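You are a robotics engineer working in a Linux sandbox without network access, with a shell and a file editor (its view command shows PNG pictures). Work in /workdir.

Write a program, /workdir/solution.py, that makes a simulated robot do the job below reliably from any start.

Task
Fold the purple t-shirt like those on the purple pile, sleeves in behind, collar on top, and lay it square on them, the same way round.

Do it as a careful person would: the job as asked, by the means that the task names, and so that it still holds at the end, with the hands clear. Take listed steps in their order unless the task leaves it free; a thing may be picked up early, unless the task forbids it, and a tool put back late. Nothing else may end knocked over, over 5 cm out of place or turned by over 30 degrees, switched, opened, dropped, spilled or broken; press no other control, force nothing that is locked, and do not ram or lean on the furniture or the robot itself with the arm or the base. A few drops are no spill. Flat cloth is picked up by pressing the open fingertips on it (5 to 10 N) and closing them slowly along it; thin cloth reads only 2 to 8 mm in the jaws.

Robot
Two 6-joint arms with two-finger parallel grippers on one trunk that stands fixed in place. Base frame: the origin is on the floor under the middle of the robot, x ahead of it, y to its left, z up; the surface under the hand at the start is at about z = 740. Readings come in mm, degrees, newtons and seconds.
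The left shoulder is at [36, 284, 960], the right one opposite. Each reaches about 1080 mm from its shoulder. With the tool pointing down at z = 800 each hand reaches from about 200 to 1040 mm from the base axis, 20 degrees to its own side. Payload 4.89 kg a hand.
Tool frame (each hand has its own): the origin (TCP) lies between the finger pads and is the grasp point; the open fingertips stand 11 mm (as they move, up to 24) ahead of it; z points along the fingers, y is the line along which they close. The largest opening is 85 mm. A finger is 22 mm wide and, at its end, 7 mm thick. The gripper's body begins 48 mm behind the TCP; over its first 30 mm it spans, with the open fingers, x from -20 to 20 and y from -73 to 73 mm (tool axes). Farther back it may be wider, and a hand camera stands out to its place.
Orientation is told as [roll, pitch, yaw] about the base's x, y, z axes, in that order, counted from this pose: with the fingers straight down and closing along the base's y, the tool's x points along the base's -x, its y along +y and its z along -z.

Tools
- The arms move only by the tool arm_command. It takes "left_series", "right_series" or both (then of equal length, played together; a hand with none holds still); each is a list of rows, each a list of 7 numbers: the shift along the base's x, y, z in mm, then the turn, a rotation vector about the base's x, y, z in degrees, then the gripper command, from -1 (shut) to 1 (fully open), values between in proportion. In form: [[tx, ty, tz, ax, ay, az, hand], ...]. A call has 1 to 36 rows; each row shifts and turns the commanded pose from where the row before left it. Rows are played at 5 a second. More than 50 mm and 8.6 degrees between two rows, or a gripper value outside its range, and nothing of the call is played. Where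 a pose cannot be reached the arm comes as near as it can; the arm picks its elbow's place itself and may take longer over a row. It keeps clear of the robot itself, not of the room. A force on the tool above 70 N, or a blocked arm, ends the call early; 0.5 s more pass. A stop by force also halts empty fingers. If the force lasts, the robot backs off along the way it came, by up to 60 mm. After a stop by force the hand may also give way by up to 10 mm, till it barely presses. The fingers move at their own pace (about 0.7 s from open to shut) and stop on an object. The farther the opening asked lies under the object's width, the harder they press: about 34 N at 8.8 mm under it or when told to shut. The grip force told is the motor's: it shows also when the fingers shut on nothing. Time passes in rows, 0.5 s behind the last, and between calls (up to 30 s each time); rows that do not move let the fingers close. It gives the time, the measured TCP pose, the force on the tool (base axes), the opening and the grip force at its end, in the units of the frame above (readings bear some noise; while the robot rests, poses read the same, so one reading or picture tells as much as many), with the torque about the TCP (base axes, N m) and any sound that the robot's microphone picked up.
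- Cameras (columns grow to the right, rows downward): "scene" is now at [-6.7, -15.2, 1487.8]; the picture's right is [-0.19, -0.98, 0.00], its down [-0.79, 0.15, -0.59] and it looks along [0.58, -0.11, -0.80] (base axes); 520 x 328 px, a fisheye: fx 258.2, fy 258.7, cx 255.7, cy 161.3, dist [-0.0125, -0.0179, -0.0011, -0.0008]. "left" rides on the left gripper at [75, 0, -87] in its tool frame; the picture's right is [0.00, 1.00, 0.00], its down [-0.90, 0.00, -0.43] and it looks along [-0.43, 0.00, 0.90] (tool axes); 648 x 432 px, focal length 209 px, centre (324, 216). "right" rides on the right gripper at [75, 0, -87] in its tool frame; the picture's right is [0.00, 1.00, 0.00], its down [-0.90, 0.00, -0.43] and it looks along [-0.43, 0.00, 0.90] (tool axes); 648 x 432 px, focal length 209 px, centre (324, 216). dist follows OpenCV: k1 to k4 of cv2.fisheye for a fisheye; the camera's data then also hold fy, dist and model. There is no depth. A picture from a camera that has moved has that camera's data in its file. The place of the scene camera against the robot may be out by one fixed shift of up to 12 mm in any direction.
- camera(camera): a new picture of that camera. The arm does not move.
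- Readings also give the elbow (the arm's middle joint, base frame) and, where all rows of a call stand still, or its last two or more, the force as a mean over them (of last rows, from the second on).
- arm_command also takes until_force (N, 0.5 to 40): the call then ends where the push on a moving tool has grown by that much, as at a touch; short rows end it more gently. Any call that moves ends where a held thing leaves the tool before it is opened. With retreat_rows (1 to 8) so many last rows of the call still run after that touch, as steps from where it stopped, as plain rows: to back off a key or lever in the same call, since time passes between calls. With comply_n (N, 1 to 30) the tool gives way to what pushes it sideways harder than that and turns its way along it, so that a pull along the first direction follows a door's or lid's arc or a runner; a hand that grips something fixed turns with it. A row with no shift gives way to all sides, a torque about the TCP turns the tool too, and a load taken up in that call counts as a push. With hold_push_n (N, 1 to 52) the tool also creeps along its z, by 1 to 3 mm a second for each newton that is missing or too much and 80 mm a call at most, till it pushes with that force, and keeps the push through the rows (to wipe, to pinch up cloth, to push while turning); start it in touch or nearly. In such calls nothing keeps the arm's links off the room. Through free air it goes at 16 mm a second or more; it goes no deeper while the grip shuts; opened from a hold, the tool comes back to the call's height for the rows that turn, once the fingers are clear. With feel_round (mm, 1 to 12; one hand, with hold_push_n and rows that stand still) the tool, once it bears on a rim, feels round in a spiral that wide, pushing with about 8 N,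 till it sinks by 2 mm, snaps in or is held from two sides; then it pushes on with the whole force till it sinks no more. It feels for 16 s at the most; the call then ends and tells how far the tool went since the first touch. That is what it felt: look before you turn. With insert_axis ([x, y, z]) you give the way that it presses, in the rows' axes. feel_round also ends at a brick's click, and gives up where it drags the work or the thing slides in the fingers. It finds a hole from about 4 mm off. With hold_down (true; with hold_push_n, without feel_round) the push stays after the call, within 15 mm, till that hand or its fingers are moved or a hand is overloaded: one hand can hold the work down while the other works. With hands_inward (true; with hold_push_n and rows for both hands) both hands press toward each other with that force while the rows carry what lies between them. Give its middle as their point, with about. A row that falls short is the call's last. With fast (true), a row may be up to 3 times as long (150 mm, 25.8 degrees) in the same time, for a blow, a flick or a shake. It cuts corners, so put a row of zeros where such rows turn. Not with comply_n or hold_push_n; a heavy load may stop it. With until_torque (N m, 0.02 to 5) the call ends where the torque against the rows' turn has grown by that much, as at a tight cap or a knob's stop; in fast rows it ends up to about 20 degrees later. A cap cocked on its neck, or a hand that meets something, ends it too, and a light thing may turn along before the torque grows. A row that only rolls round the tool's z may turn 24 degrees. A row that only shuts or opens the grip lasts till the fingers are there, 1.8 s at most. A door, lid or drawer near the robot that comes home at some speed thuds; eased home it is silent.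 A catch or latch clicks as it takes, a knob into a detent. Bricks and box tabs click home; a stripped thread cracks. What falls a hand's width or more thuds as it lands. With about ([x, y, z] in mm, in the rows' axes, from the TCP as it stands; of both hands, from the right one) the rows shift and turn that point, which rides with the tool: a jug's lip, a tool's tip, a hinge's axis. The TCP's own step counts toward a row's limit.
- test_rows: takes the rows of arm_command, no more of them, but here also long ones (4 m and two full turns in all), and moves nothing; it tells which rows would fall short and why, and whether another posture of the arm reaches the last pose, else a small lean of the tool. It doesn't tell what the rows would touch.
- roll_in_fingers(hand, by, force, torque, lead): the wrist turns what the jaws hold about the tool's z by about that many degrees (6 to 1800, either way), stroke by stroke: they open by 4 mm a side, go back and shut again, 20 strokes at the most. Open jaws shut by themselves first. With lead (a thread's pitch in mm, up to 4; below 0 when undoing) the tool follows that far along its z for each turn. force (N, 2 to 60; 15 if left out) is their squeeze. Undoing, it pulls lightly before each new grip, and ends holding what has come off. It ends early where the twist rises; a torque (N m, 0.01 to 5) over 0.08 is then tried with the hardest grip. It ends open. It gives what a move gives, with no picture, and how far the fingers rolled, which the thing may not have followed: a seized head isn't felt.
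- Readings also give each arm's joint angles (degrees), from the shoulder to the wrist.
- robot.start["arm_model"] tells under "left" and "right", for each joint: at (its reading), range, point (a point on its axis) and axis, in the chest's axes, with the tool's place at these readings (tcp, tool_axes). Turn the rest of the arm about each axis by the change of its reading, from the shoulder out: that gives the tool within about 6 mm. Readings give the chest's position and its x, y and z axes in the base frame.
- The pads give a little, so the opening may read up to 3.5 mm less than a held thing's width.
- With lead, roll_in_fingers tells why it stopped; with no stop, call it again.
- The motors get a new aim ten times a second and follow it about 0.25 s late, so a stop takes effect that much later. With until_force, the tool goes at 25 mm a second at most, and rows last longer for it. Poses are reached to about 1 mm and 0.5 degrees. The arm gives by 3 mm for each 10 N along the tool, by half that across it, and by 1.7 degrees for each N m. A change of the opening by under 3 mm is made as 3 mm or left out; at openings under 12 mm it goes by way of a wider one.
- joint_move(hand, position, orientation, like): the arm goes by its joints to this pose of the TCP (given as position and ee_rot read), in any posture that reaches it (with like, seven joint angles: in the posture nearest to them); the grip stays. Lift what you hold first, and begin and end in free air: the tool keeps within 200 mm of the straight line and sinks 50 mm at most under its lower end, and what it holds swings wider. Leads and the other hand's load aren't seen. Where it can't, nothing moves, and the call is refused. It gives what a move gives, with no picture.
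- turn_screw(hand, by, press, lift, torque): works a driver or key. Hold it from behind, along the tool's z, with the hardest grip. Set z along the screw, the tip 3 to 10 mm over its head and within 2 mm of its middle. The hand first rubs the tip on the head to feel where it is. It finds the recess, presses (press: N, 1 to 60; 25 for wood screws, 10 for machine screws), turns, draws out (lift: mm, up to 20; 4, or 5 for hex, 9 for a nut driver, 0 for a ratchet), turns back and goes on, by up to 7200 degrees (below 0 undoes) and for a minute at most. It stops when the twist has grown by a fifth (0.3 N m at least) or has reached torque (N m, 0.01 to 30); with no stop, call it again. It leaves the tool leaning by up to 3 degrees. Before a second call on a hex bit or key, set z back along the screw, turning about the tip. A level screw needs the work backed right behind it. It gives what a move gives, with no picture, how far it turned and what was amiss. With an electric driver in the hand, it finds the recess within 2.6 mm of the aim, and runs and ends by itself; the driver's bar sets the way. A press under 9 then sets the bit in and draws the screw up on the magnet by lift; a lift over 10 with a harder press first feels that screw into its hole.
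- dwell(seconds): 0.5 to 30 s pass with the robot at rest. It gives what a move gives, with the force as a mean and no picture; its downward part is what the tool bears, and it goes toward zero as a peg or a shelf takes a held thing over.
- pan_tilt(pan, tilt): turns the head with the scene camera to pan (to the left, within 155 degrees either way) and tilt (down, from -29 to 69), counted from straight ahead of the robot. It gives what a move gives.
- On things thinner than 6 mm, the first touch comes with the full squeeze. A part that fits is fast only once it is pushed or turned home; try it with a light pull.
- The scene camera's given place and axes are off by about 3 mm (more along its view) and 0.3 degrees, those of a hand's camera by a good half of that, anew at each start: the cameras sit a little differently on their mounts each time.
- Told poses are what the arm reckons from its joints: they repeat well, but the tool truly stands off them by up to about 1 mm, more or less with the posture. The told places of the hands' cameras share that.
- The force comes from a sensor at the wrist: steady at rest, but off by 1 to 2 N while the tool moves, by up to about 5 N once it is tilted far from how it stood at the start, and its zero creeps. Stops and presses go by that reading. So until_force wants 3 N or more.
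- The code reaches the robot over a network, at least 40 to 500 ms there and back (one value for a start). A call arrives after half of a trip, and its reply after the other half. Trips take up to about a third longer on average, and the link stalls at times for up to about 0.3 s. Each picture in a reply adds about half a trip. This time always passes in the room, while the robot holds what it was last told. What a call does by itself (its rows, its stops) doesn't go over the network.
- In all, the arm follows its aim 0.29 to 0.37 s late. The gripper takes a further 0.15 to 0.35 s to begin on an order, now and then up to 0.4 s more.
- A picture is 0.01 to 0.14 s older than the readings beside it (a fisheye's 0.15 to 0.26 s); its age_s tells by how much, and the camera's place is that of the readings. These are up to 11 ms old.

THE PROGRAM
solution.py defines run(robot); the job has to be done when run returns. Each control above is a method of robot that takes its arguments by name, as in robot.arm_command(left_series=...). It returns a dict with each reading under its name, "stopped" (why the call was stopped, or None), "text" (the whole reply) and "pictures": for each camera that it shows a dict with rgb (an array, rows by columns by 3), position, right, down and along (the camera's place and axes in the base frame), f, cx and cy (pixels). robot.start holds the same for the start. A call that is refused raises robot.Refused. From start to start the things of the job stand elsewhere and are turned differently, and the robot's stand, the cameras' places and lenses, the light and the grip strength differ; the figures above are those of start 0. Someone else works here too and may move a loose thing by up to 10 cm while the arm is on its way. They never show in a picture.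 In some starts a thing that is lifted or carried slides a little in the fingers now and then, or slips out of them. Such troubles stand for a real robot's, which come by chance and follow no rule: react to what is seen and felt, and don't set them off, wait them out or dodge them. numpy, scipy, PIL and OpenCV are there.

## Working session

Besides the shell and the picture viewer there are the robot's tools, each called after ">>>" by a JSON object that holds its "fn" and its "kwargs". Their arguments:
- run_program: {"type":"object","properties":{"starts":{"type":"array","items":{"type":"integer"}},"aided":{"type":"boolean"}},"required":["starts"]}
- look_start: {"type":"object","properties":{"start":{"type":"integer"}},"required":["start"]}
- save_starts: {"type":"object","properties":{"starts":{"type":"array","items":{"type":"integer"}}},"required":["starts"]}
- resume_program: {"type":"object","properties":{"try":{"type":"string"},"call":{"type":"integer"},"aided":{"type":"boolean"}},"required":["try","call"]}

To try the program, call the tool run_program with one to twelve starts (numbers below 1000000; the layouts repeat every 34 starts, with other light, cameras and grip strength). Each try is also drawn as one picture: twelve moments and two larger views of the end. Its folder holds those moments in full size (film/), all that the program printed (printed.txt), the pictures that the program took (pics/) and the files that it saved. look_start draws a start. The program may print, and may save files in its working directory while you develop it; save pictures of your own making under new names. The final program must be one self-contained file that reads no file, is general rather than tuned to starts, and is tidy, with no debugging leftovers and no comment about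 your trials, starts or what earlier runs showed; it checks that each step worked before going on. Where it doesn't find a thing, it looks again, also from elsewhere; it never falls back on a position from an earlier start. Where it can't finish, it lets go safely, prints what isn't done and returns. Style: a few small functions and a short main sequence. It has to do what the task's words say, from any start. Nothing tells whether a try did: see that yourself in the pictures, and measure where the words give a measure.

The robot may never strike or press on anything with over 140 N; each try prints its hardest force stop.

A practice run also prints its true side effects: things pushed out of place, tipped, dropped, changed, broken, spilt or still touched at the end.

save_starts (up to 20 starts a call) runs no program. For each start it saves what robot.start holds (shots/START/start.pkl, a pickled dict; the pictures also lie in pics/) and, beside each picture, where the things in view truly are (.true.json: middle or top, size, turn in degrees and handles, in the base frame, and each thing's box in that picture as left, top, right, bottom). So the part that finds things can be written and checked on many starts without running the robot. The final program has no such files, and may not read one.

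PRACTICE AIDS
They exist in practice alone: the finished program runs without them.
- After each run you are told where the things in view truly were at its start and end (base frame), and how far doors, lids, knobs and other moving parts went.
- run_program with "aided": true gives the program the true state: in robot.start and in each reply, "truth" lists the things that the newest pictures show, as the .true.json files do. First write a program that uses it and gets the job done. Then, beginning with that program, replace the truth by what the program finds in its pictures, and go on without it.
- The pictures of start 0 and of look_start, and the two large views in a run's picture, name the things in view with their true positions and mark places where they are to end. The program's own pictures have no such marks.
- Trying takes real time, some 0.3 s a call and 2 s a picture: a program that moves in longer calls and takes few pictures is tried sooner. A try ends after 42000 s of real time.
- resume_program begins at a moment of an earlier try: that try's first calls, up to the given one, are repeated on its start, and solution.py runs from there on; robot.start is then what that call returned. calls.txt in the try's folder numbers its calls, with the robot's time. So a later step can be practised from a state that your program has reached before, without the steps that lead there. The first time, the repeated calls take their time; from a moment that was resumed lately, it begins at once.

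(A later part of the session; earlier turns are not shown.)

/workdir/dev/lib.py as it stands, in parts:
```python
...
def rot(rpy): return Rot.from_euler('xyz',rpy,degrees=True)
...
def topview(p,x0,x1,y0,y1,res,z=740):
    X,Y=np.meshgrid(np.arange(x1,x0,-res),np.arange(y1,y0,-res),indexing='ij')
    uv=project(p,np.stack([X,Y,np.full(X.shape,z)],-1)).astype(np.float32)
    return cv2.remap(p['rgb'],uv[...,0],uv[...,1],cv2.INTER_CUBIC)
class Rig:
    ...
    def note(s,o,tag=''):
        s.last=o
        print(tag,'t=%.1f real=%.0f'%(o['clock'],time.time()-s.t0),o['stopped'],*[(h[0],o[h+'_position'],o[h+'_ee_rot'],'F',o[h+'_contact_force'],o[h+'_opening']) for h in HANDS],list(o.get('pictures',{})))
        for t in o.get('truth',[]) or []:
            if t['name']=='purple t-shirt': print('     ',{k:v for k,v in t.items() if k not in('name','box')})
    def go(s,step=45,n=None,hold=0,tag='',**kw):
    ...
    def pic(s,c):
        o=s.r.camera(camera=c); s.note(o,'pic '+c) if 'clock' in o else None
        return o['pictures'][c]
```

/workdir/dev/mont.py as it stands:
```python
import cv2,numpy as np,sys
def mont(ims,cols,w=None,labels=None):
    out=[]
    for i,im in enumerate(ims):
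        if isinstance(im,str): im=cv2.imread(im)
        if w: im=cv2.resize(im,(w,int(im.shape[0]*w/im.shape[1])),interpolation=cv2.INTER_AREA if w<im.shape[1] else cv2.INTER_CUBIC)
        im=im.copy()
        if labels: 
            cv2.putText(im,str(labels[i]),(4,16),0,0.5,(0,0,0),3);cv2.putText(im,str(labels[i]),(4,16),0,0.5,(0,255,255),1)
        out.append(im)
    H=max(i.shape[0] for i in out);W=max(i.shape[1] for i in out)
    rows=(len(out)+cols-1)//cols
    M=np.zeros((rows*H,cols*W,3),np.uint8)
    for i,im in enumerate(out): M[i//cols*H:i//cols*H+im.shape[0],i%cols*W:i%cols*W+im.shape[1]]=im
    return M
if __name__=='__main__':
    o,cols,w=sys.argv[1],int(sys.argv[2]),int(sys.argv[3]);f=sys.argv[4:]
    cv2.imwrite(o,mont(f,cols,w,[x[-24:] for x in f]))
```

```bash
cd /workdir; ls -R runs/004_start0; cut -c1-330 runs/004_start0/printed.txt | grep -v centre | head -70; cat runs/004_start0/calls.txt | cut -c1-200
```

```text
runs/004_start0:
calls.txt
film
film.png
pics
printed.txt
solution.py

runs/004_start0/film:
00_0s.png
01_5s.png
02_5s.png
03_11s.png
04_17s.png
05_17s.png
06_24s.png
07_24s.png
08_32s.png
09_32s.png
10_32s.png
11_33s.png

runs/004_start0/pics:
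000_left.json
000_left.png
000_right.json
000_right.png
000_scene.json
000_scene.png
003_right.json
003_right.png
004_scene.json
004_scene.png
006_right.json
006_right.png
009_right.json
009_right.png
013_left.json
013_left.png
019_scene.json
019_scene.png
020_left.json
020_left.png
021_right.json
021_right.png
/workdir/runs/004_start0 ['.link', 'solution.py', 'printed.txt', 'pics']
 t=1.5 real=3 None ('l', [523.2, 201.9, 1091.3], [0.1, 0.0, 0.0], 'F', [0.0, 0.1, 0.0], 85.2) ('r', [506.2, -241.1, 1104.6], [0.0, 0.0, -0.1], 'F', [0.0, 0.2, 0.1], 85.2) []
clock: 1.5
left_position: [523.2, 201.9, 1091.3]
left_ee_rot: [0.1, 0.0, 0.0]
left_contact_force: [0.0, 0.1, 0.0]
left_ft_torque: [-0.03, 0.0, 0.0]
left_opening: 85.2
left_gripper_force: 0.1
left_joint angles: [10.1, 0.8, 0.0, 96.8, 97.5, 90.1, 10.1]
left_elbow: [64.2, 411.9, 1384.8]
right_position: [506.2, -241.1, 1104.6]
right_ee_rot: [0.0, 0.0, -0.1]
right_contact_force: [0.0, 0.2, 0.1]
right_ft_torque: [-0.02, 0.0, 0.0]
right_opening: 85.2
right_gripper_force: 0.0
right_joint angles: [5.6, -3.9, 0.0, 99.3, 95.5, 90.0, 5.7]
right_elbow: [31.0, -416.1, 1384.0]
chest position: [0.0, 0.0, 959.9]
chest axes: [[1.0, 0.0, 0.0], [0.0, 1.0, 0.0], [0.0, 0.0, 1.0]]
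head pan, tilt: [0.0, 55.0]
 t=3.7 real=8 None ('l', [499.7, 450.9, 1099.6], [-0.2, 0.0, 0.0], 'F', [0.2, -0.3, 0.0], 85.2) ('r', [500.6, -310.4, 900.4], [0.2, -25.0, 0.1], 'F', [0.1, -0.3, 0.2], 85.2) []
clock: 3.7
left_position: [499.7, 450.9, 1099.6]
left_ee_rot: [-0.2, 0.0, 0.0]
left_contact_force: [0.2, -0.3, 0.0]
left_ft_torque: [0.03, 0.03, 0.0]
left_opening: 85.2
left_gripper_force: 0.1
left_joint angles: [-21.8, -9.5, 0.0, 105.0, 95.4, 89.8, -21.8]
left_elbow: [-3.0, 387.2, 1379.0]
right_position: [500.6, -310.4, 900.4]
right_ee_rot: [0.2, -25.0, 0.1]
right_contact_force: [0.1, -0.3, 0.2]
right_ft_torque: [0.06, 0.06, 0.03]
right_opening: 85.2
right_gripper_force: 0.0
right_joint angles: [-4.4, -0.7, 0.0, 142.3, 166.5, 87.9, -4.0]
right_elbow: [56.1, -412.9, 1385.0]
left joints allow a turn about the tool's z of: [150.0, -190.0]
right joints allow a turn about the tool's z of: [170.0, -170.0]
chest position: [0.0, 0.1, 959.9]
chest axes: [[1.0, 0.0, 0.0], [0.0, 1.0, -0.0001], [0.0, 0.0001, 1.0]]
head pan, tilt: [0.0, 55.0]
 t=7.5 real=19 None ('l', [499.8, 450.7, 1099.6], [0.1, 0.1, 0.0], 'F', [0.0, -0.4, 0.1], 85.2) ('r', [559.8, -20.2, 899.8], [-0.2, 24.9, 0.1], 'F', [-0.2, 1.3, 1.4], 85.2) []
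 t=10.7 real=28 None ('l', [499.8, 450.2, 1099.9], [0.0, 0.1, 0.0], 'F', [-0.1, -0.5, 0.0], 85.2) ('r', [560.2, -310.4, 879.8], [0.1, 24.8, 0.1], 'F', [-1.0, 1.6, 1.3], 85.2) []
 t=13.5 real=35 None ('l', [499.7, 450.4, 1099.9], [0.0, 0.1, 0.0], 'F', [0.3, 0.3, 0.2], 85.2) ('r', [500.2, -400.5, 1100.5], [0.2, 0.0, 0.1], 'F', [-0.2, 0.4, 0.0], 85.2) []
 t=17.1 real=44 None ('l', [529.4, -14.8, 898.8], [0.2, 0.0, 0.0], 'F', [-0.4, -0.1, 0.4], 85.2) ('r', [500.5, -400.5, 1100.1], [0.1, 0.2, 0.0], 'F', [0.2, 0.2, -0.3], 85.2) []
 t=24.4 real=140 stopped in row 4 (left hand): the force on the tool changed by as much as was asked; the commanded pose now lies on the row's line, as far along as the tool got ('l', [530.4, -15.3, 772.2], [-0.2, 0.0, 0.1], 'F', [0.1, 0.1, 4.3], 85.5) ('r', [500.5, -400.4, 1100.1], [0.1, 0.2, 0.1], 'F', [-0.1, 0.4, 0.1], 85.2) 
clock: 24.4
left_position: [530.4, -15.3, 772.2]
left_ee_rot: [-0.2, 0.0, 0.1]
left_contact_force: [0.1, 0.1, 4.3]
left_ft_torque: [-0.12, 0.05, 0.01]
left_opening: 85.5
left_gripper_force: 0.8
left_joint angles: [30.7, 37.2, 0.0, 99.4, 136.7, 89.8, 30.7]
left_elbow: [277.0, 283.1, 1299.0]
right_position: [500.5, -400.4, 1100.1]
right_ee_rot: [0.1, 0.2, 0.1]
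right_contact_force: [-0.1, 0.4, 0.1]
right_ft_torque: [-0.06, -0.01, 0.0]
right_opening: 85.2
right_gripper_force: 0.1
right_joint angles: [-15.2, -9.4, 0.0, 104.8, 95.2, 89.9, -15.3]
right_elbow: [-5.0, -395.1, 1379.0]
left joints allow a turn about the tool's z of: [200.0, -140.0]
chest position: [0.0, 0.0, 959.9]
chest axes: [[1.0, 0.0, 0.0], [0.0, 1.0, 0.0], [0.0, 0.0, 1.0]]
1 1.5 s pan_tilt
2 3.7 s arm_command
3 4.1 s camera
4 4.7 s camera
5 7.5 s arm_command
6 7.9 s camera
7 10.7 s arm_command
8 11.1 s camera
9 13.5 s arm_command
10 17.1 s arm_command
11 17.6 s camera
12 24.4 s arm_command
13 28.2 s arm_command
14 31.5 s arm_command
15 31.9 s camera
16 32.5 s camera
17 33.1 s camera
```

View /workdir/runs/004_start0/film.png

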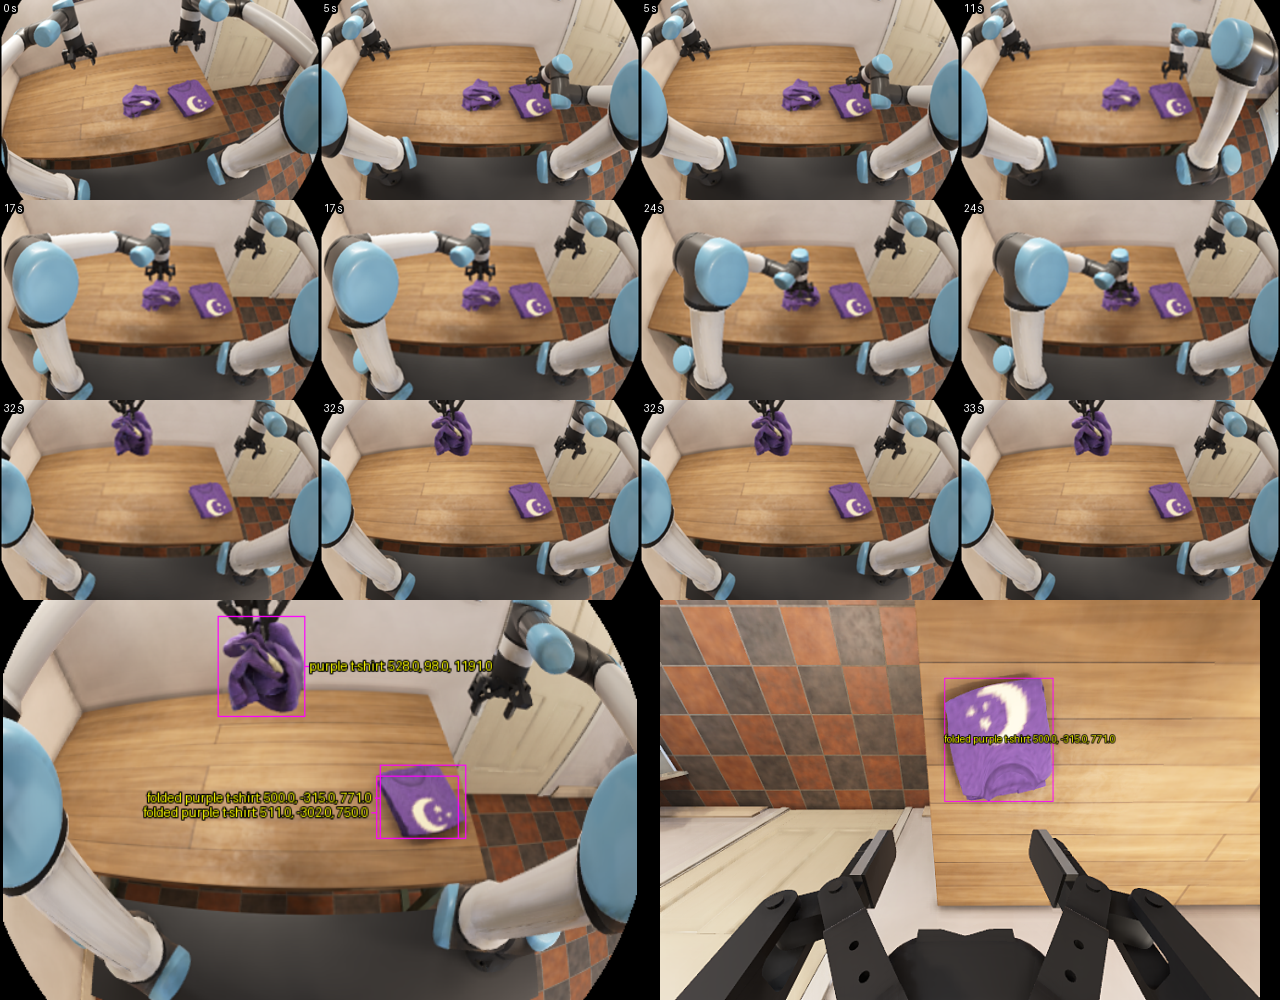

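```bash
cd /workdir; P=runs/004_start0/pics; python3 dev/mont.py pics/a.png 2 800 $P/006_right.png $P/009_right.png $P/013_left.png $P/020_left.png $P/003_right.png $P/019_scene.png
```

```text
(no output)
```

View /workdir/pics/a.png

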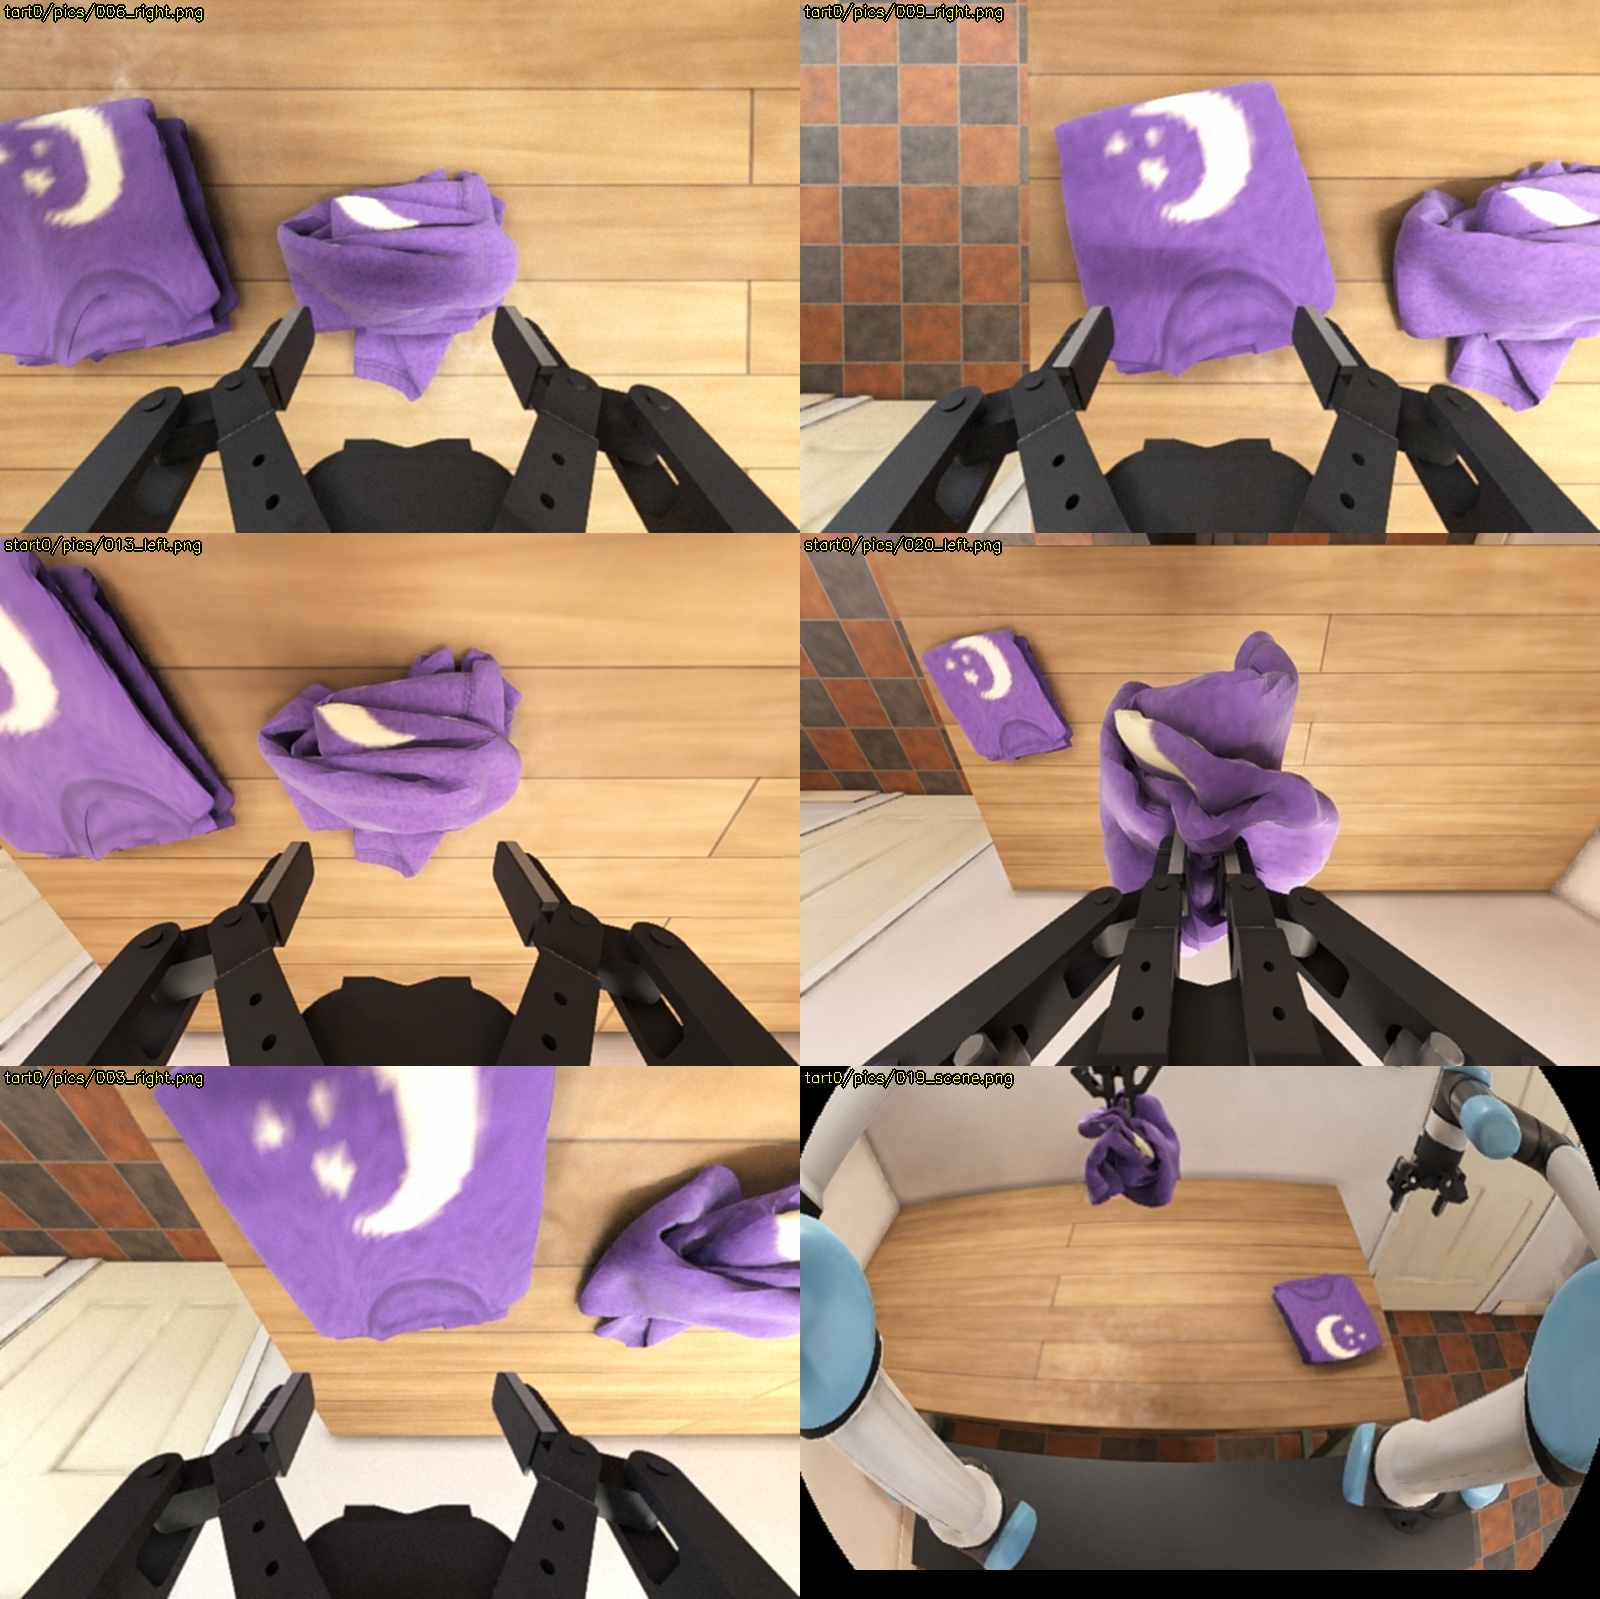

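```bash
cd /workdir; cat > dev/ld.py <<'E'
import json,cv2,numpy as np,sys
sys.path.insert(0,'/workdir/dev')
from lib import *
from mont import mont
def load(f):
    f=f[:-4] if f.endswith('.png') else f
    p=json.load(open(f+'.json'))
    p={k:(np.array(v) if isinstance(v,list) else v) for k,v in p.items()}
    p['rgb']=cv2.imread(f+'.png')[...,::-1].copy(); return p
def save(f,rgb): cv2.imwrite(f,rgb[...,::-1])
E
python3 - <<'E'
import sys;sys.path.insert(0,'dev')
from ld import *
p=load('runs/004_start0/pics/006_right')
a=topview(p,400,720,-180,140,0.4,z=745)
T=json.load(open('shots/0/pics/000_scene.true.json'))['things'][0]
for i,q in enumerate(T['own_corners']+[T['neck']]):
    c=(int((140-q[1])/.4),int((720-q[0])/.4)); cv2.circle(a,c,5,(255,0,0),2); cv2.putText(a,str(i),c,0,1,(255,255,0),2)
p=load('runs/004_start0/pics/009_right')
b=topview(p,340,660,-480,-160,0.4,z=781)
save('pics/a.png',np.hstack([a,b]))
ims=[];L=[0,1,3,6,13,14,23,28,32,19,25,12]
for i in L:
    p=load(f'shots/{i}/pics/000_scene')
    a=topview(p,0,1700,-1000,1300,5)
    for y in (420,-420):
        cv2.circle(a,(int((1300-y)/5),int((1700-60)/5)),925//5,(0,255,0),1)
        cv2.circle(a,(int((1300-y)/5),int((1700-60)/5)),1030//5,(0,0,255),1)
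    ims.append(a)
save('pics/b.png',mont(ims,4,None,L))
E
```

```text
(no output)
```

View /workdir/pics/a.png

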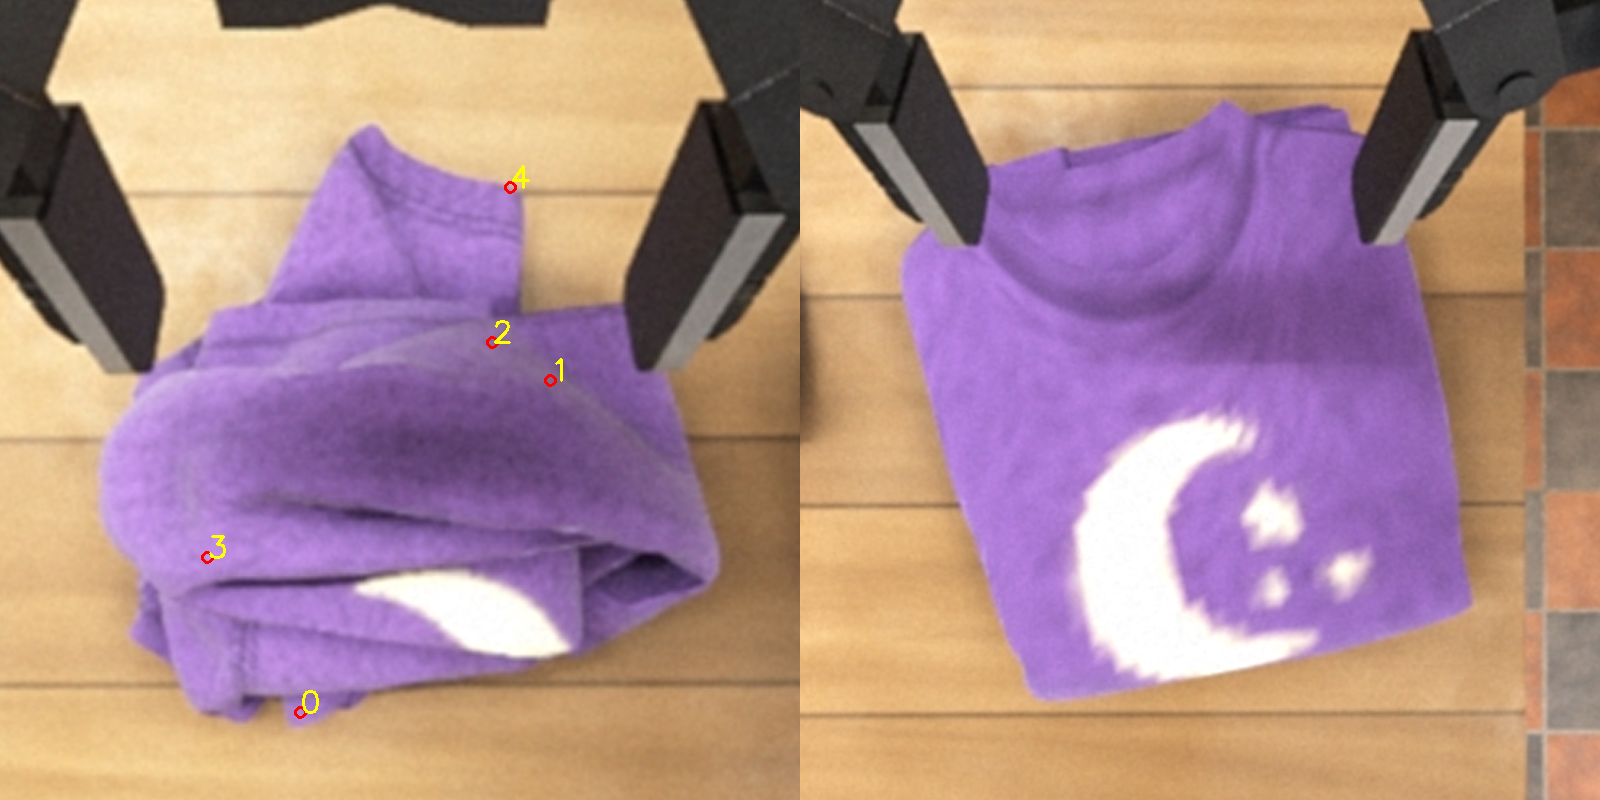

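View /workdir/pics/b.png

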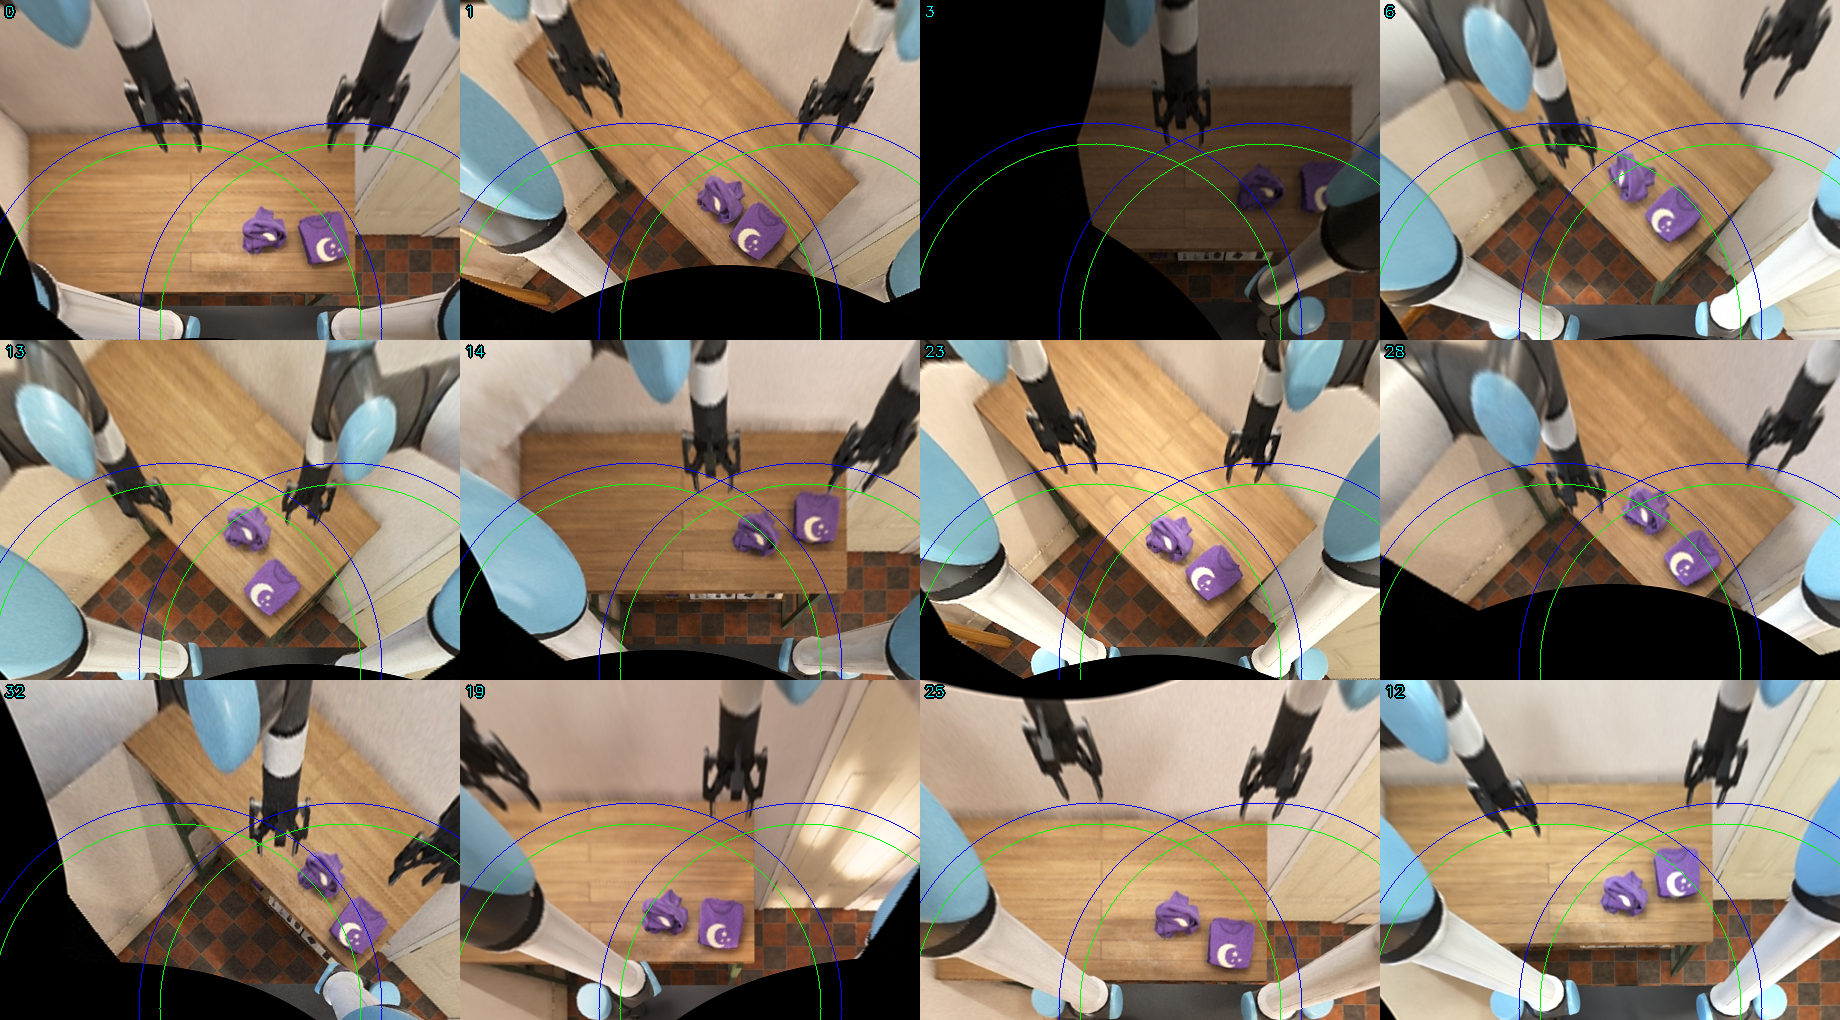

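```bash
cd /workdir; cat >> dev/lib.py <<'E'
def tee(o):
    return [t for t in o['truth'] if t['name']=='purple t-shirt'][0]
def gcmd(w): return w/42.5-1
def tipz(w): return 24-13*(w/85)**2
def pinch(g,w=50,push=7,n=3,z=742,**at):
    g.go(**{h:dict(p=[a[0],a[1],z+tipz(w)+70],r=[0,0,a[2]],g=gcmd(w)) for h,a in at.items()},tag='over')
    g.go(**{h:dict(p=[a[0],a[1],z+tipz(w)+6]) for h,a in at.items()},tag='down')
    rows=[[0]*6+[gcmd(w)]]*4+[[0]*6+[gcmd(w)+(-1-gcmd(w))*(i+1)/n] for i in range(n)]
    o=g.r.arm_command(**{h+'_series':rows for h in at},hold_push_n=push)
    for h in at: g.grip[h]=-1; g.pos[h]=np.array(o[h+'_position'],float)
    g.note(o,'pinch')
def rows(g,tag='',fast=False,**ser):
    o=g.r.arm_command(**{h+'_series':[[float(x) for x in r]+[0.]*(6-len(r))+[g.grip[h]] for r in v] for h,v in ser.items()},fast=fast)
    for h,v in ser.items():
        for r in v:
            g.pos[h]=g.pos[h]+np.array(r[:3],float)
            if len(r)>3: g.rot[h]=Rot.from_rotvec(r[3:6],degrees=True)*g.rot[h]
    g.note(o,tag); return o
def heapframe(T):
    a=np.array(T['own_corners'][0][:2]);b=np.array(T['neck'][:2])
    a0=np.array([435,20.]);b0=np.array([645,-64.])
    th=np.arctan2(*(b-a)[::-1])-np.arctan2(*(b0-a0)[::-1])
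    M=np.array([[np.cos(th),-np.sin(th)],[np.sin(th),np.cos(th)]])
    return lambda x,y,yaw:[*(M@(np.array([x,y])-(a0+b0)/2)+(a+b)/2),yaw+np.degrees(th)]
def startid(robot):
    import glob,pickle
    for f in glob.glob('/workdir/shots/*/start.pkl'):
        s=pickle.load(open(f,'rb'))
        if s['head pan, tilt']==robot.start['head pan, tilt'] and s['left_position']==robot.start['left_position']: return int(f.split('/')[-2])
E
cat > dev/e2.py <<'E'
def run(robot):
    import os
    sid=int(os.getcwd().split('start')[-1].split('_')[0]); print(sid,time.ctime())
    g=Rig(robot); F=heapframe(tee(robot.start))
    robot.pan_tilt(pan=10,tilt=42)
    if sid==0:
        g.go(left=dict(p=[450,500,1100]))
        pinch(g,w=45,right=F(640,-25,0)); g.pic('right')
        g.go(right=dict(p=[600,50,1330]),tag='lift'); g.pic('scene')
        rows(g,'shake',True,right=[[0,0,-120],[0,0,0],[0,0,120],[0,0,0],[0,0,-120],[0,0,0],[0,0,120],[0,0,0]])
        g.pic('scene');g.pic('right')
    if sid==2:
        pinch(g,w=45,left=F(440,22,90)); g.pic('left')
        g.go(left=dict(p=[600,250,1330]),tag='lift'); g.pic('scene')
        rows(g,'shake',True,left=[[0,0,-120],[0,0,0],[0,0,120],[0,0,0],[0,0,-120],[0,0,0],[0,0,120],[0,0,0]])
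        g.pic('scene');g.pic('left')
    if sid==10:
        pinch(g,w=45,left=F(440,22,90),right=F(640,-25,90)); g.pic('left'); g.pic('right')
        g.go(left=dict(p=[500,400,1200]),right=dict(p=[600,0,1200]),tag='lift'); g.pic('scene')
        rows(g,'shake',True,left=[[0,0,-120],[0,0,0],[0,0,120],[0,0,0]],right=[[0,0,-120],[0,0,0],[0,0,120],[0,0,0]])
        g.pic('scene')
    print(time.ctime())
E
cat dev/lib.py dev/e2.py > solution.py
```

```text
(no output)
```

>>> {"fn": "run_program", "kwargs": {"starts": [0,2,10], "aided": true}}

```text
start 0: the program ran to its end; ended at 29 s after 11 calls; force stops 0; side effects: moon tee is still touched; picture: runs/005_start0/film.png
truly, at the start (base frame, mm): purple t-shirt middle [530.0, -15.0, 766.0], its own corners (two of the hem, then the upper outer ends) [[435.0, 20.0, 742.0], [568.0, -80.0, 742.0], [583.0, -57.0, 756.0], [497.0, 57.0, 741.0]], the middle of its top edge [645.0, -64.0, 748.0], 20% lying open; folded purple t-shirt middle [500.0, -315.0, 771.0], turned -76.0 degrees; folded purple t-shirt middle [511.0, -302.0, 750.0], turned -78.0 degrees
truly, at the end (base frame, mm): purple t-shirt middle [572.0, 40.0, 1043.0], its own corners (two of the hem, then the upper outer ends) [[624.0, 26.0, 785.0], [546.0, 92.0, 803.0], [595.0, -28.0, 1107.0], [627.0, 23.0, 1034.0]], the middle of its top edge [607.0, 35.0, 1236.0], 8% lying open
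8 real=13 None ('l', [449.4, 500.5, 1099.7], [0.0, 0.1, 0.0], 'F', [0.1, -0.4, 0.1], 85.2) ('r', [639.5, -25.3, 832.6], [0.0, 0.1, -0.1], 'F', [-0.4, 0.3, 0.7], 44.8) []
      {'centre': [530.0, -15.0, 766.0], 'corners': [[432.0, 22.0, 750.0], [520.0, -133.0, 760.0], [671.0, -9.0, 746.0], [468.0, 87.0, 747.0]], 'top_z': 822.0, 'own_corners': [[435.0, 20.0, 742.0], [568.0, -80.0, 742.0], [583.0, -57.0, 756.0], [497.0, 57.0, 741.0]], 'lies_open': 0.2, 'neck': [645.0, -64.0, 748.0]}
down t=8.3 real=25 None ('l', [449.5, 500.2, 1099.7], [0.0, 0.1, 0.0], 'F', [0.2, -0.6, 0.4], 85.2) ('r', [640.1, -25.0, 768.6], [0.2, 0.1, -0.1], 'F', [0.3, 0.2, 0.9], 45.2) []
      {'centre': [530.0, -15.0, 765.0], 'corners': [[432.0, 22.0, 750.0], [520.0, -133.0, 760.0], [671.0, -8.0, 741.0], [468.0, 87.0, 747.0]], 'top_z': 821.0, 'own_corners': [[435.0, 20.0, 742.0], [568.0, -80.0, 742.0], [583.0, -57.0, 756.0], [497.0, 57.0, 741.0]], 'lies_open': 0.2, 'neck': [645.0, -63.0, 747.0]}
pinch t=16.8 real=399 None ('l', [449.4, 500.2, 1099.8], [0.0, 0.1, 0.0], 'F', [-0.1, -0.6, 0.4], 85.2) ('r', [640.6, -24.6, 768.3], [0.1, -0.1, 0.0], 'F', [-0.9, 0.5, 7.3], 6.5) []
      {'centre': [533.0, -17.0, 766.0], 'corners': [[433.0, 22.0, 751.0], [501.0, -133.0, 777.0], [670.0, -28.0, 741.0], [469.0, 88.0, 747.0]], 'top_z': 820.0, 'own_corners': [[435.0, 20.0, 742.0], [569.0, -80.0, 742.0], [589.0, -61.0, 759.0], [497.0, 57.0, 741.0]], 'lies_open': 0.19, 'neck': [646.0, -40.0, 747.0]}
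lift t=21.1 real=580 None ('l', [449.4, 500.2, 1099.8], [0.0, 0.1, 0.0], 'F', [0.0, -0.3, 0.0], 85.2) ('r', [602.8, 41.4, 1274.2], [0.1, -0.2, 0.0], 'F', [-0.2, 0.5, -0.5], 6.0) []
      {'centre': [564.0, 37.0, 1044.0], 'corners': [[479.0, 21.0, 826.0], [587.0, -32.0, 806.0], [630.0, 33.0, 1250.0], [534.0, 103.0, 800.0]], 'top_z': 1266.0, 'own_corners': [[597.0, 3.0, 783.0], [531.0, 87.0, 800.0], [585.0, -29.0, 1106.0], [618.0, 14.0, 1034.0]], 'lies_open': 0.09, 'neck': [607.0, 35.0, 1236.0]}
shake t=27.3 real=725 None ('l', [449.5, 500.1, 1099.8], [0.0, 0.1, 0.0], 'F', [0.0, 0.0, 0.5], 85.2) ('r', [603.2, 41.5, 1274.1], [0.1, -0.3, 0.0], 'F', [-0.1, 0.3, -0.8], 6.0) []
      {'centre': [572.0, 40.0, 1043.0], 'corners': [[489.0, 34.0, 824.0], [523.0, -12.0, 851.0], [635.0, 9.0, 810.0], [595.0, 115.0, 1019.0]], 'top_z': 1266.0, 'own_corners': [[622.0, 24.0, 785.0], [546.0, 92.0, 803.0], [596.0, -26.0, 1106.0], [627.0, 23.0, 1034.0]], 'lies_open': 0.08, 'neck': [608.0, 36.0, 1236.0]}
Thu Dec 31 15:06:10 2026

start 2: the program ran to its end; ended at 18 s after 10 calls; force stops 0; side effects: moon tee is still touched; picture: runs/005_start2/film.png
truly, at the start (base frame, mm): purple t-shirt middle [455.0, 121.0, 766.0], its own corners (two of the hem, then the upper outer ends) [[360.0, 154.0, 742.0], [494.0, 56.0, 742.0], [509.0, 80.0, 756.0], [421.0, 192.0, 741.0]], the middle of its top edge [571.0, 74.0, 748.0], 20% lying open; folded purple t-shirt middle [473.0, -192.0, 771.0], turned -86.0 degrees; folded purple t-shirt middle [484.0, -185.0, 750.0], turned -88.0 degrees
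truly, at the end (base frame, mm): purple t-shirt middle [603.0, 244.0, 960.0], its own corners (two of the hem, then the upper outer ends) [[592.0, 241.0, 1293.0], [567.0, 289.0, 976.0], [690.0, 257.0, 741.0], [616.0, 294.0, 894.0]], the middle of its top edge [517.0, 244.0, 785.0], 10% lying open; folded purple t-shirt middle [473.0, -192.0, 771.0], turned -86.0 degrees; folded purple t-shirt middle [484.0, -185.0, 750.0], turned -88.0 degrees
('l', [364.3, 156.1, 832.2], [-0.1, -0.2, 90.9], 'F', [0.0, 0.5, 0.5], 45.6) ('r', [549.5, -110.5, 1064.0], [0.0, 0.0, 0.0], 'F', [-0.1, 0.1, -0.2], 85.1) []
      {'centre': [455.0, 121.0, 766.0], 'corners': [[357.0, 156.0, 750.0], [447.0, 3.0, 760.0], [596.0, 129.0, 746.0], [391.0, 222.0, 747.0]], 'top_z': 822.0, 'own_corners': [[360.0, 154.0, 742.0], [494.0, 56.0, 742.0], [509.0, 80.0, 756.0], [421.0, 192.0, 741.0]], 'lies_open': 0.2, 'neck': [571.0, 74.0, 748.0]}
down t=5.9 real=21 None ('l', [364.0, 156.0, 769.9], [-0.2, -0.1, 90.8], 'F', [0.5, 0.1, 3.4], 45.6) ('r', [549.4, -110.5, 1064.1], [0.0, 0.0, 0.0], 'F', [0.1, -0.3, -0.2], 85.1) []
      {'centre': [452.0, 122.0, 764.0], 'corners': [[358.0, 159.0, 748.0], [457.0, 4.0, 758.0], [595.0, 130.0, 749.0], [391.0, 223.0, 746.0]], 'top_z': 819.0, 'own_corners': [[360.0, 151.0, 742.0], [494.0, 56.0, 742.0], [507.0, 81.0, 757.0], [420.0, 192.0, 741.0]], 'lies_open': 0.2, 'neck': [570.0, 75.0, 747.0]}
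pinch t=10.5 real=217 None ('l', [363.6, 156.4, 770.4], [0.0, 0.1, 91.2], 'F', [-1.0, -0.4, 6.4], 1.6) ('r', [549.4, -110.6, 1064.0], [0.0, 0.0, 0.0], 'F', [0.1, -0.3, -0.8], 85.1) []
      {'centre': [438.0, 126.0, 763.0], 'corners': [[341.0, 177.0, 741.0], [441.0, 7.0, 760.0], [580.0, 146.0, 749.0], [371.0, 224.0, 746.0]], 'top_z': 818.0, 'own_corners': [[352.0, 147.0, 746.0], [486.0, 61.0, 742.0], [496.0, 89.0, 757.0], [401.0, 194.0, 741.0]], 'lies_open': 0.2, 'neck': [559.0, 89.0, 747.0]}
lift t=14.6 real=395 None ('l', [600.6, 250.7, 1328.5], [0.1, 0.0, 91.3], 'F', [-0.1, 0.0, -0.3], 1.6) ('r', [549.6, -110.5, 1064.0], [0.0, 0.0, 0.0], 'F', [0.1, 0.0, -0.5], 85.1) []
      {'centre': [611.0, 255.0, 961.0], 'corners': [[533.0, 248.0, 965.0], [616.0, 176.0, 941.0], [705.0, 297.0, 822.0], [620.0, 340.0, 908.0]], 'top_z': 1306.0, 'own_corners': [[593.0, 238.0, 1293.0], [539.0, 246.0, 974.0], [642.0, 304.0, 741.0], [606.0, 311.0, 898.0]], 'lies_open': 0.1, 'neck': [542.0, 221.0, 782.0]}
shake t=17.5 real=489 None ('l', [600.0, 250.0, 1328.7], [0.0, 0.0, 91.2], 'F', [0.5, 0.4, -0.8], 1.6) ('r', [549.5, -110.6, 1064.0], [0.0, 0.0, 0.0], 'F', [0.5, -0.2, -0.8], 85.1) []
      {'centre': [603.0, 243.0, 961.0], 'corners': [[520.0, 238.0, 788.0], [516.0, 197.0, 772.0], [704.0, 214.0, 829.0], [643.0, 316.0, 892.0]], 'top_z': 1307.0, 'own_corners': [[592.0, 240.0, 1294.0], [561.0, 282.0, 976.0], [690.0, 257.0, 741.0], [608.0, 294.0, 895.0]], 'lies_open': 0.1, 'neck': [519.0, 229.0, 786.0]}
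Thu Dec 31 15:02:16 2026

start 10: the program ran to its end; ended at 17 s after 10 calls; force stops 0; side effects: moon tee is still touched; picture: runs/005_start10/film.png
truly, at the start (base frame, mm): purple t-shirt middle [480.0, 88.0, 766.0], its own corners (two of the hem, then the upper outer ends) [[419.0, 168.0, 742.0], [477.0, 12.0, 742.0], [502.0, 24.0, 756.0], [491.0, 165.0, 741.0]], the middle of its top edge [551.0, -15.0, 748.0], 20% lying open; folded purple t-shirt middle [448.0, -210.0, 771.0], turned -74.0 degrees; folded purple t-shirt middle [458.0, -197.0, 750.0], turned -76.0 degrees
truly, at the end (base frame, mm): purple t-shirt middle [561.0, 145.0, 1067.0], its own corners (two of the hem, then the upper outer ends) [[489.0, 394.0, 1163.0], [500.0, 154.0, 969.0], [530.0, 144.0, 1098.0], [616.0, 77.0, 946.0]], the middle of its top edge [587.0, -25.0, 1173.0], 21% lying open
, [423.2, 167.5, 832.0], [0.2, -0.3, 57.6], 'F', [-0.5, 0.9, 0.6], 44.9) ('r', [567.7, 20.1, 832.0], [-0.2, 0.1, 57.8], 'F', [0.3, -0.2, 0.1], 44.9) []
      {'centre': [480.0, 88.0, 766.0], 'corners': [[417.0, 171.0, 750.0], [408.0, -7.0, 760.0], [602.0, 17.0, 746.0], [482.0, 207.0, 747.0]], 'top_z': 822.0, 'own_corners': [[419.0, 168.0, 742.0], [477.0, 12.0, 742.0], [502.0, 24.0, 756.0], [491.0, 165.0, 741.0]], 'lies_open': 0.2, 'neck': [551.0, -15.0, 748.0]}
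down t=4.7 real=21 None ('l', [424.1, 167.0, 769.2], [0.0, -0.2, 57.5], 'F', [0.7, 0.5, 4.8], 44.9) ('r', [568.0, 20.4, 768.9], [-0.2, 0.0, 57.7], 'F', [0.3, -0.1, 0.7], 44.9) []
      {'centre': [478.0, 89.0, 763.0], 'corners': [[420.0, 172.0, 748.0], [408.0, -6.0, 760.0], [602.0, 18.0, 747.0], [483.0, 207.0, 746.0]], 'top_z': 818.0, 'own_corners': [[418.0, 165.0, 742.0], [477.0, 12.0, 742.0], [502.0, 25.0, 757.0], [490.0, 166.0, 741.0]], 'lies_open': 0.2, 'neck': [551.0, -14.0, 747.0]}
pinch t=12.8 real=403 None ('l', [424.9, 167.0, 770.1], [-0.1, -0.1, 57.7], 'F', [2.6, -1.1, 6.9], 2.7) ('r', [568.0, 21.3, 768.9], [0.2, -0.1, 57.7], 'F', [-1.1, 1.3, 7.1], 6.2) []
      {'centre': [478.0, 88.0, 761.0], 'corners': [[424.0, 198.0, 741.0], [416.0, -11.0, 756.0], [594.0, 30.0, 742.0], [477.0, 214.0, 746.0]], 'top_z': 811.0, 'own_corners': [[410.0, 165.0, 744.0], [477.0, 13.0, 742.0], [514.0, 13.0, 758.0], [483.0, 171.0, 741.0]], 'lies_open': 0.2, 'neck': [556.0, -3.0, 760.0]}
lift t=15.8 real=540 None ('l', [498.7, 400.6, 1197.7], [0.1, 0.0, 57.6], 'F', [0.0, -0.3, -0.8], 2.0) ('r', [600.0, -1.4, 1196.7], [-0.1, -0.2, 57.7], 'F', [-0.3, 0.4, -0.5], 2.7) []
      {'centre': [562.0, 146.0, 1070.0], 'corners': [[477.0, 374.0, 1123.0], [581.0, -29.0, 1168.0], [626.0, 2.0, 1173.0], [496.0, 396.0, 1170.0]], 'top_z': 1188.0, 'own_corners': [[489.0, 393.0, 1163.0], [514.0, 159.0, 974.0], [528.0, 146.0, 1104.0], [624.0, 80.0, 948.0]], 'lies_open': 0.21, 'neck': [586.0, -25.0, 1173.0]}
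shake t=17.4 real=600 None ('l', [497.9, 399.9, 1198.2], [0.2, -0.1, 57.6], 'F', [0.1, -0.3, 0.2], 2.0) ('r', [599.5, -1.3, 1196.9], [-0.2, -0.2, 57.7], 'F', [0.0, 0.3, -0.8], 2.7) []
      {'centre': [561.0, 145.0, 1067.0], 'corners': [[487.0, 391.0, 1152.0], [581.0, -29.0, 1168.0], [626.0, 2.0, 1173.0], [496.0, 396.0, 1171.0]], 'top_z': 1189.0, 'own_corners': [[489.0, 394.0, 1163.0], [504.0, 155.0, 968.0], [529.0, 144.0, 1098.0], [616.0, 77.0, 947.0]], 'lies_open': 0.21, 'neck': [586.0, -25.0, 1173.0]}
Thu Dec 31 15:03:45 2026
```

```bash
cd /workdir; head -1 runs/005*/printed.txt; ls runs/005*/pics/*.png; python3 dev/mont.py pics/a.png 3 600 $(ls runs/005*/pics/*.png | grep -v 000_)
```

```text
==> runs/005_start0/printed.txt <==
0 Thu Dec 31 14:53:43 2026

==> runs/005_start10/printed.txt <==
10 Thu Dec 31 14:53:43 2026

==> runs/005_start2/printed.txt <==
2 Thu Dec 31 14:53:44 2026
runs/005_start0/pics/000_left.png
runs/005_start0/pics/000_right.png
runs/005_start0/pics/000_scene.png
runs/005_start0/pics/008_right.png
runs/005_start0/pics/010_scene.png
runs/005_start0/pics/013_scene.png
runs/005_start0/pics/014_right.png
runs/005_start10/pics/000_left.png
runs/005_start10/pics/000_right.png
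runs/005_start10/pics/000_scene.png
runs/005_start10/pics/006_left.png
runs/005_start10/pics/007_right.png
runs/005_start10/pics/009_scene.png
runs/005_start10/pics/011_scene.png
runs/005_start2/pics/000_left.png
runs/005_start2/pics/000_right.png
runs/005_start2/pics/000_scene.png
runs/005_start2/pics/006_left.png
runs/005_start2/pics/009_scene.png
runs/005_start2/pics/011_scene.png
runs/005_start2/pics/012_left.png
```

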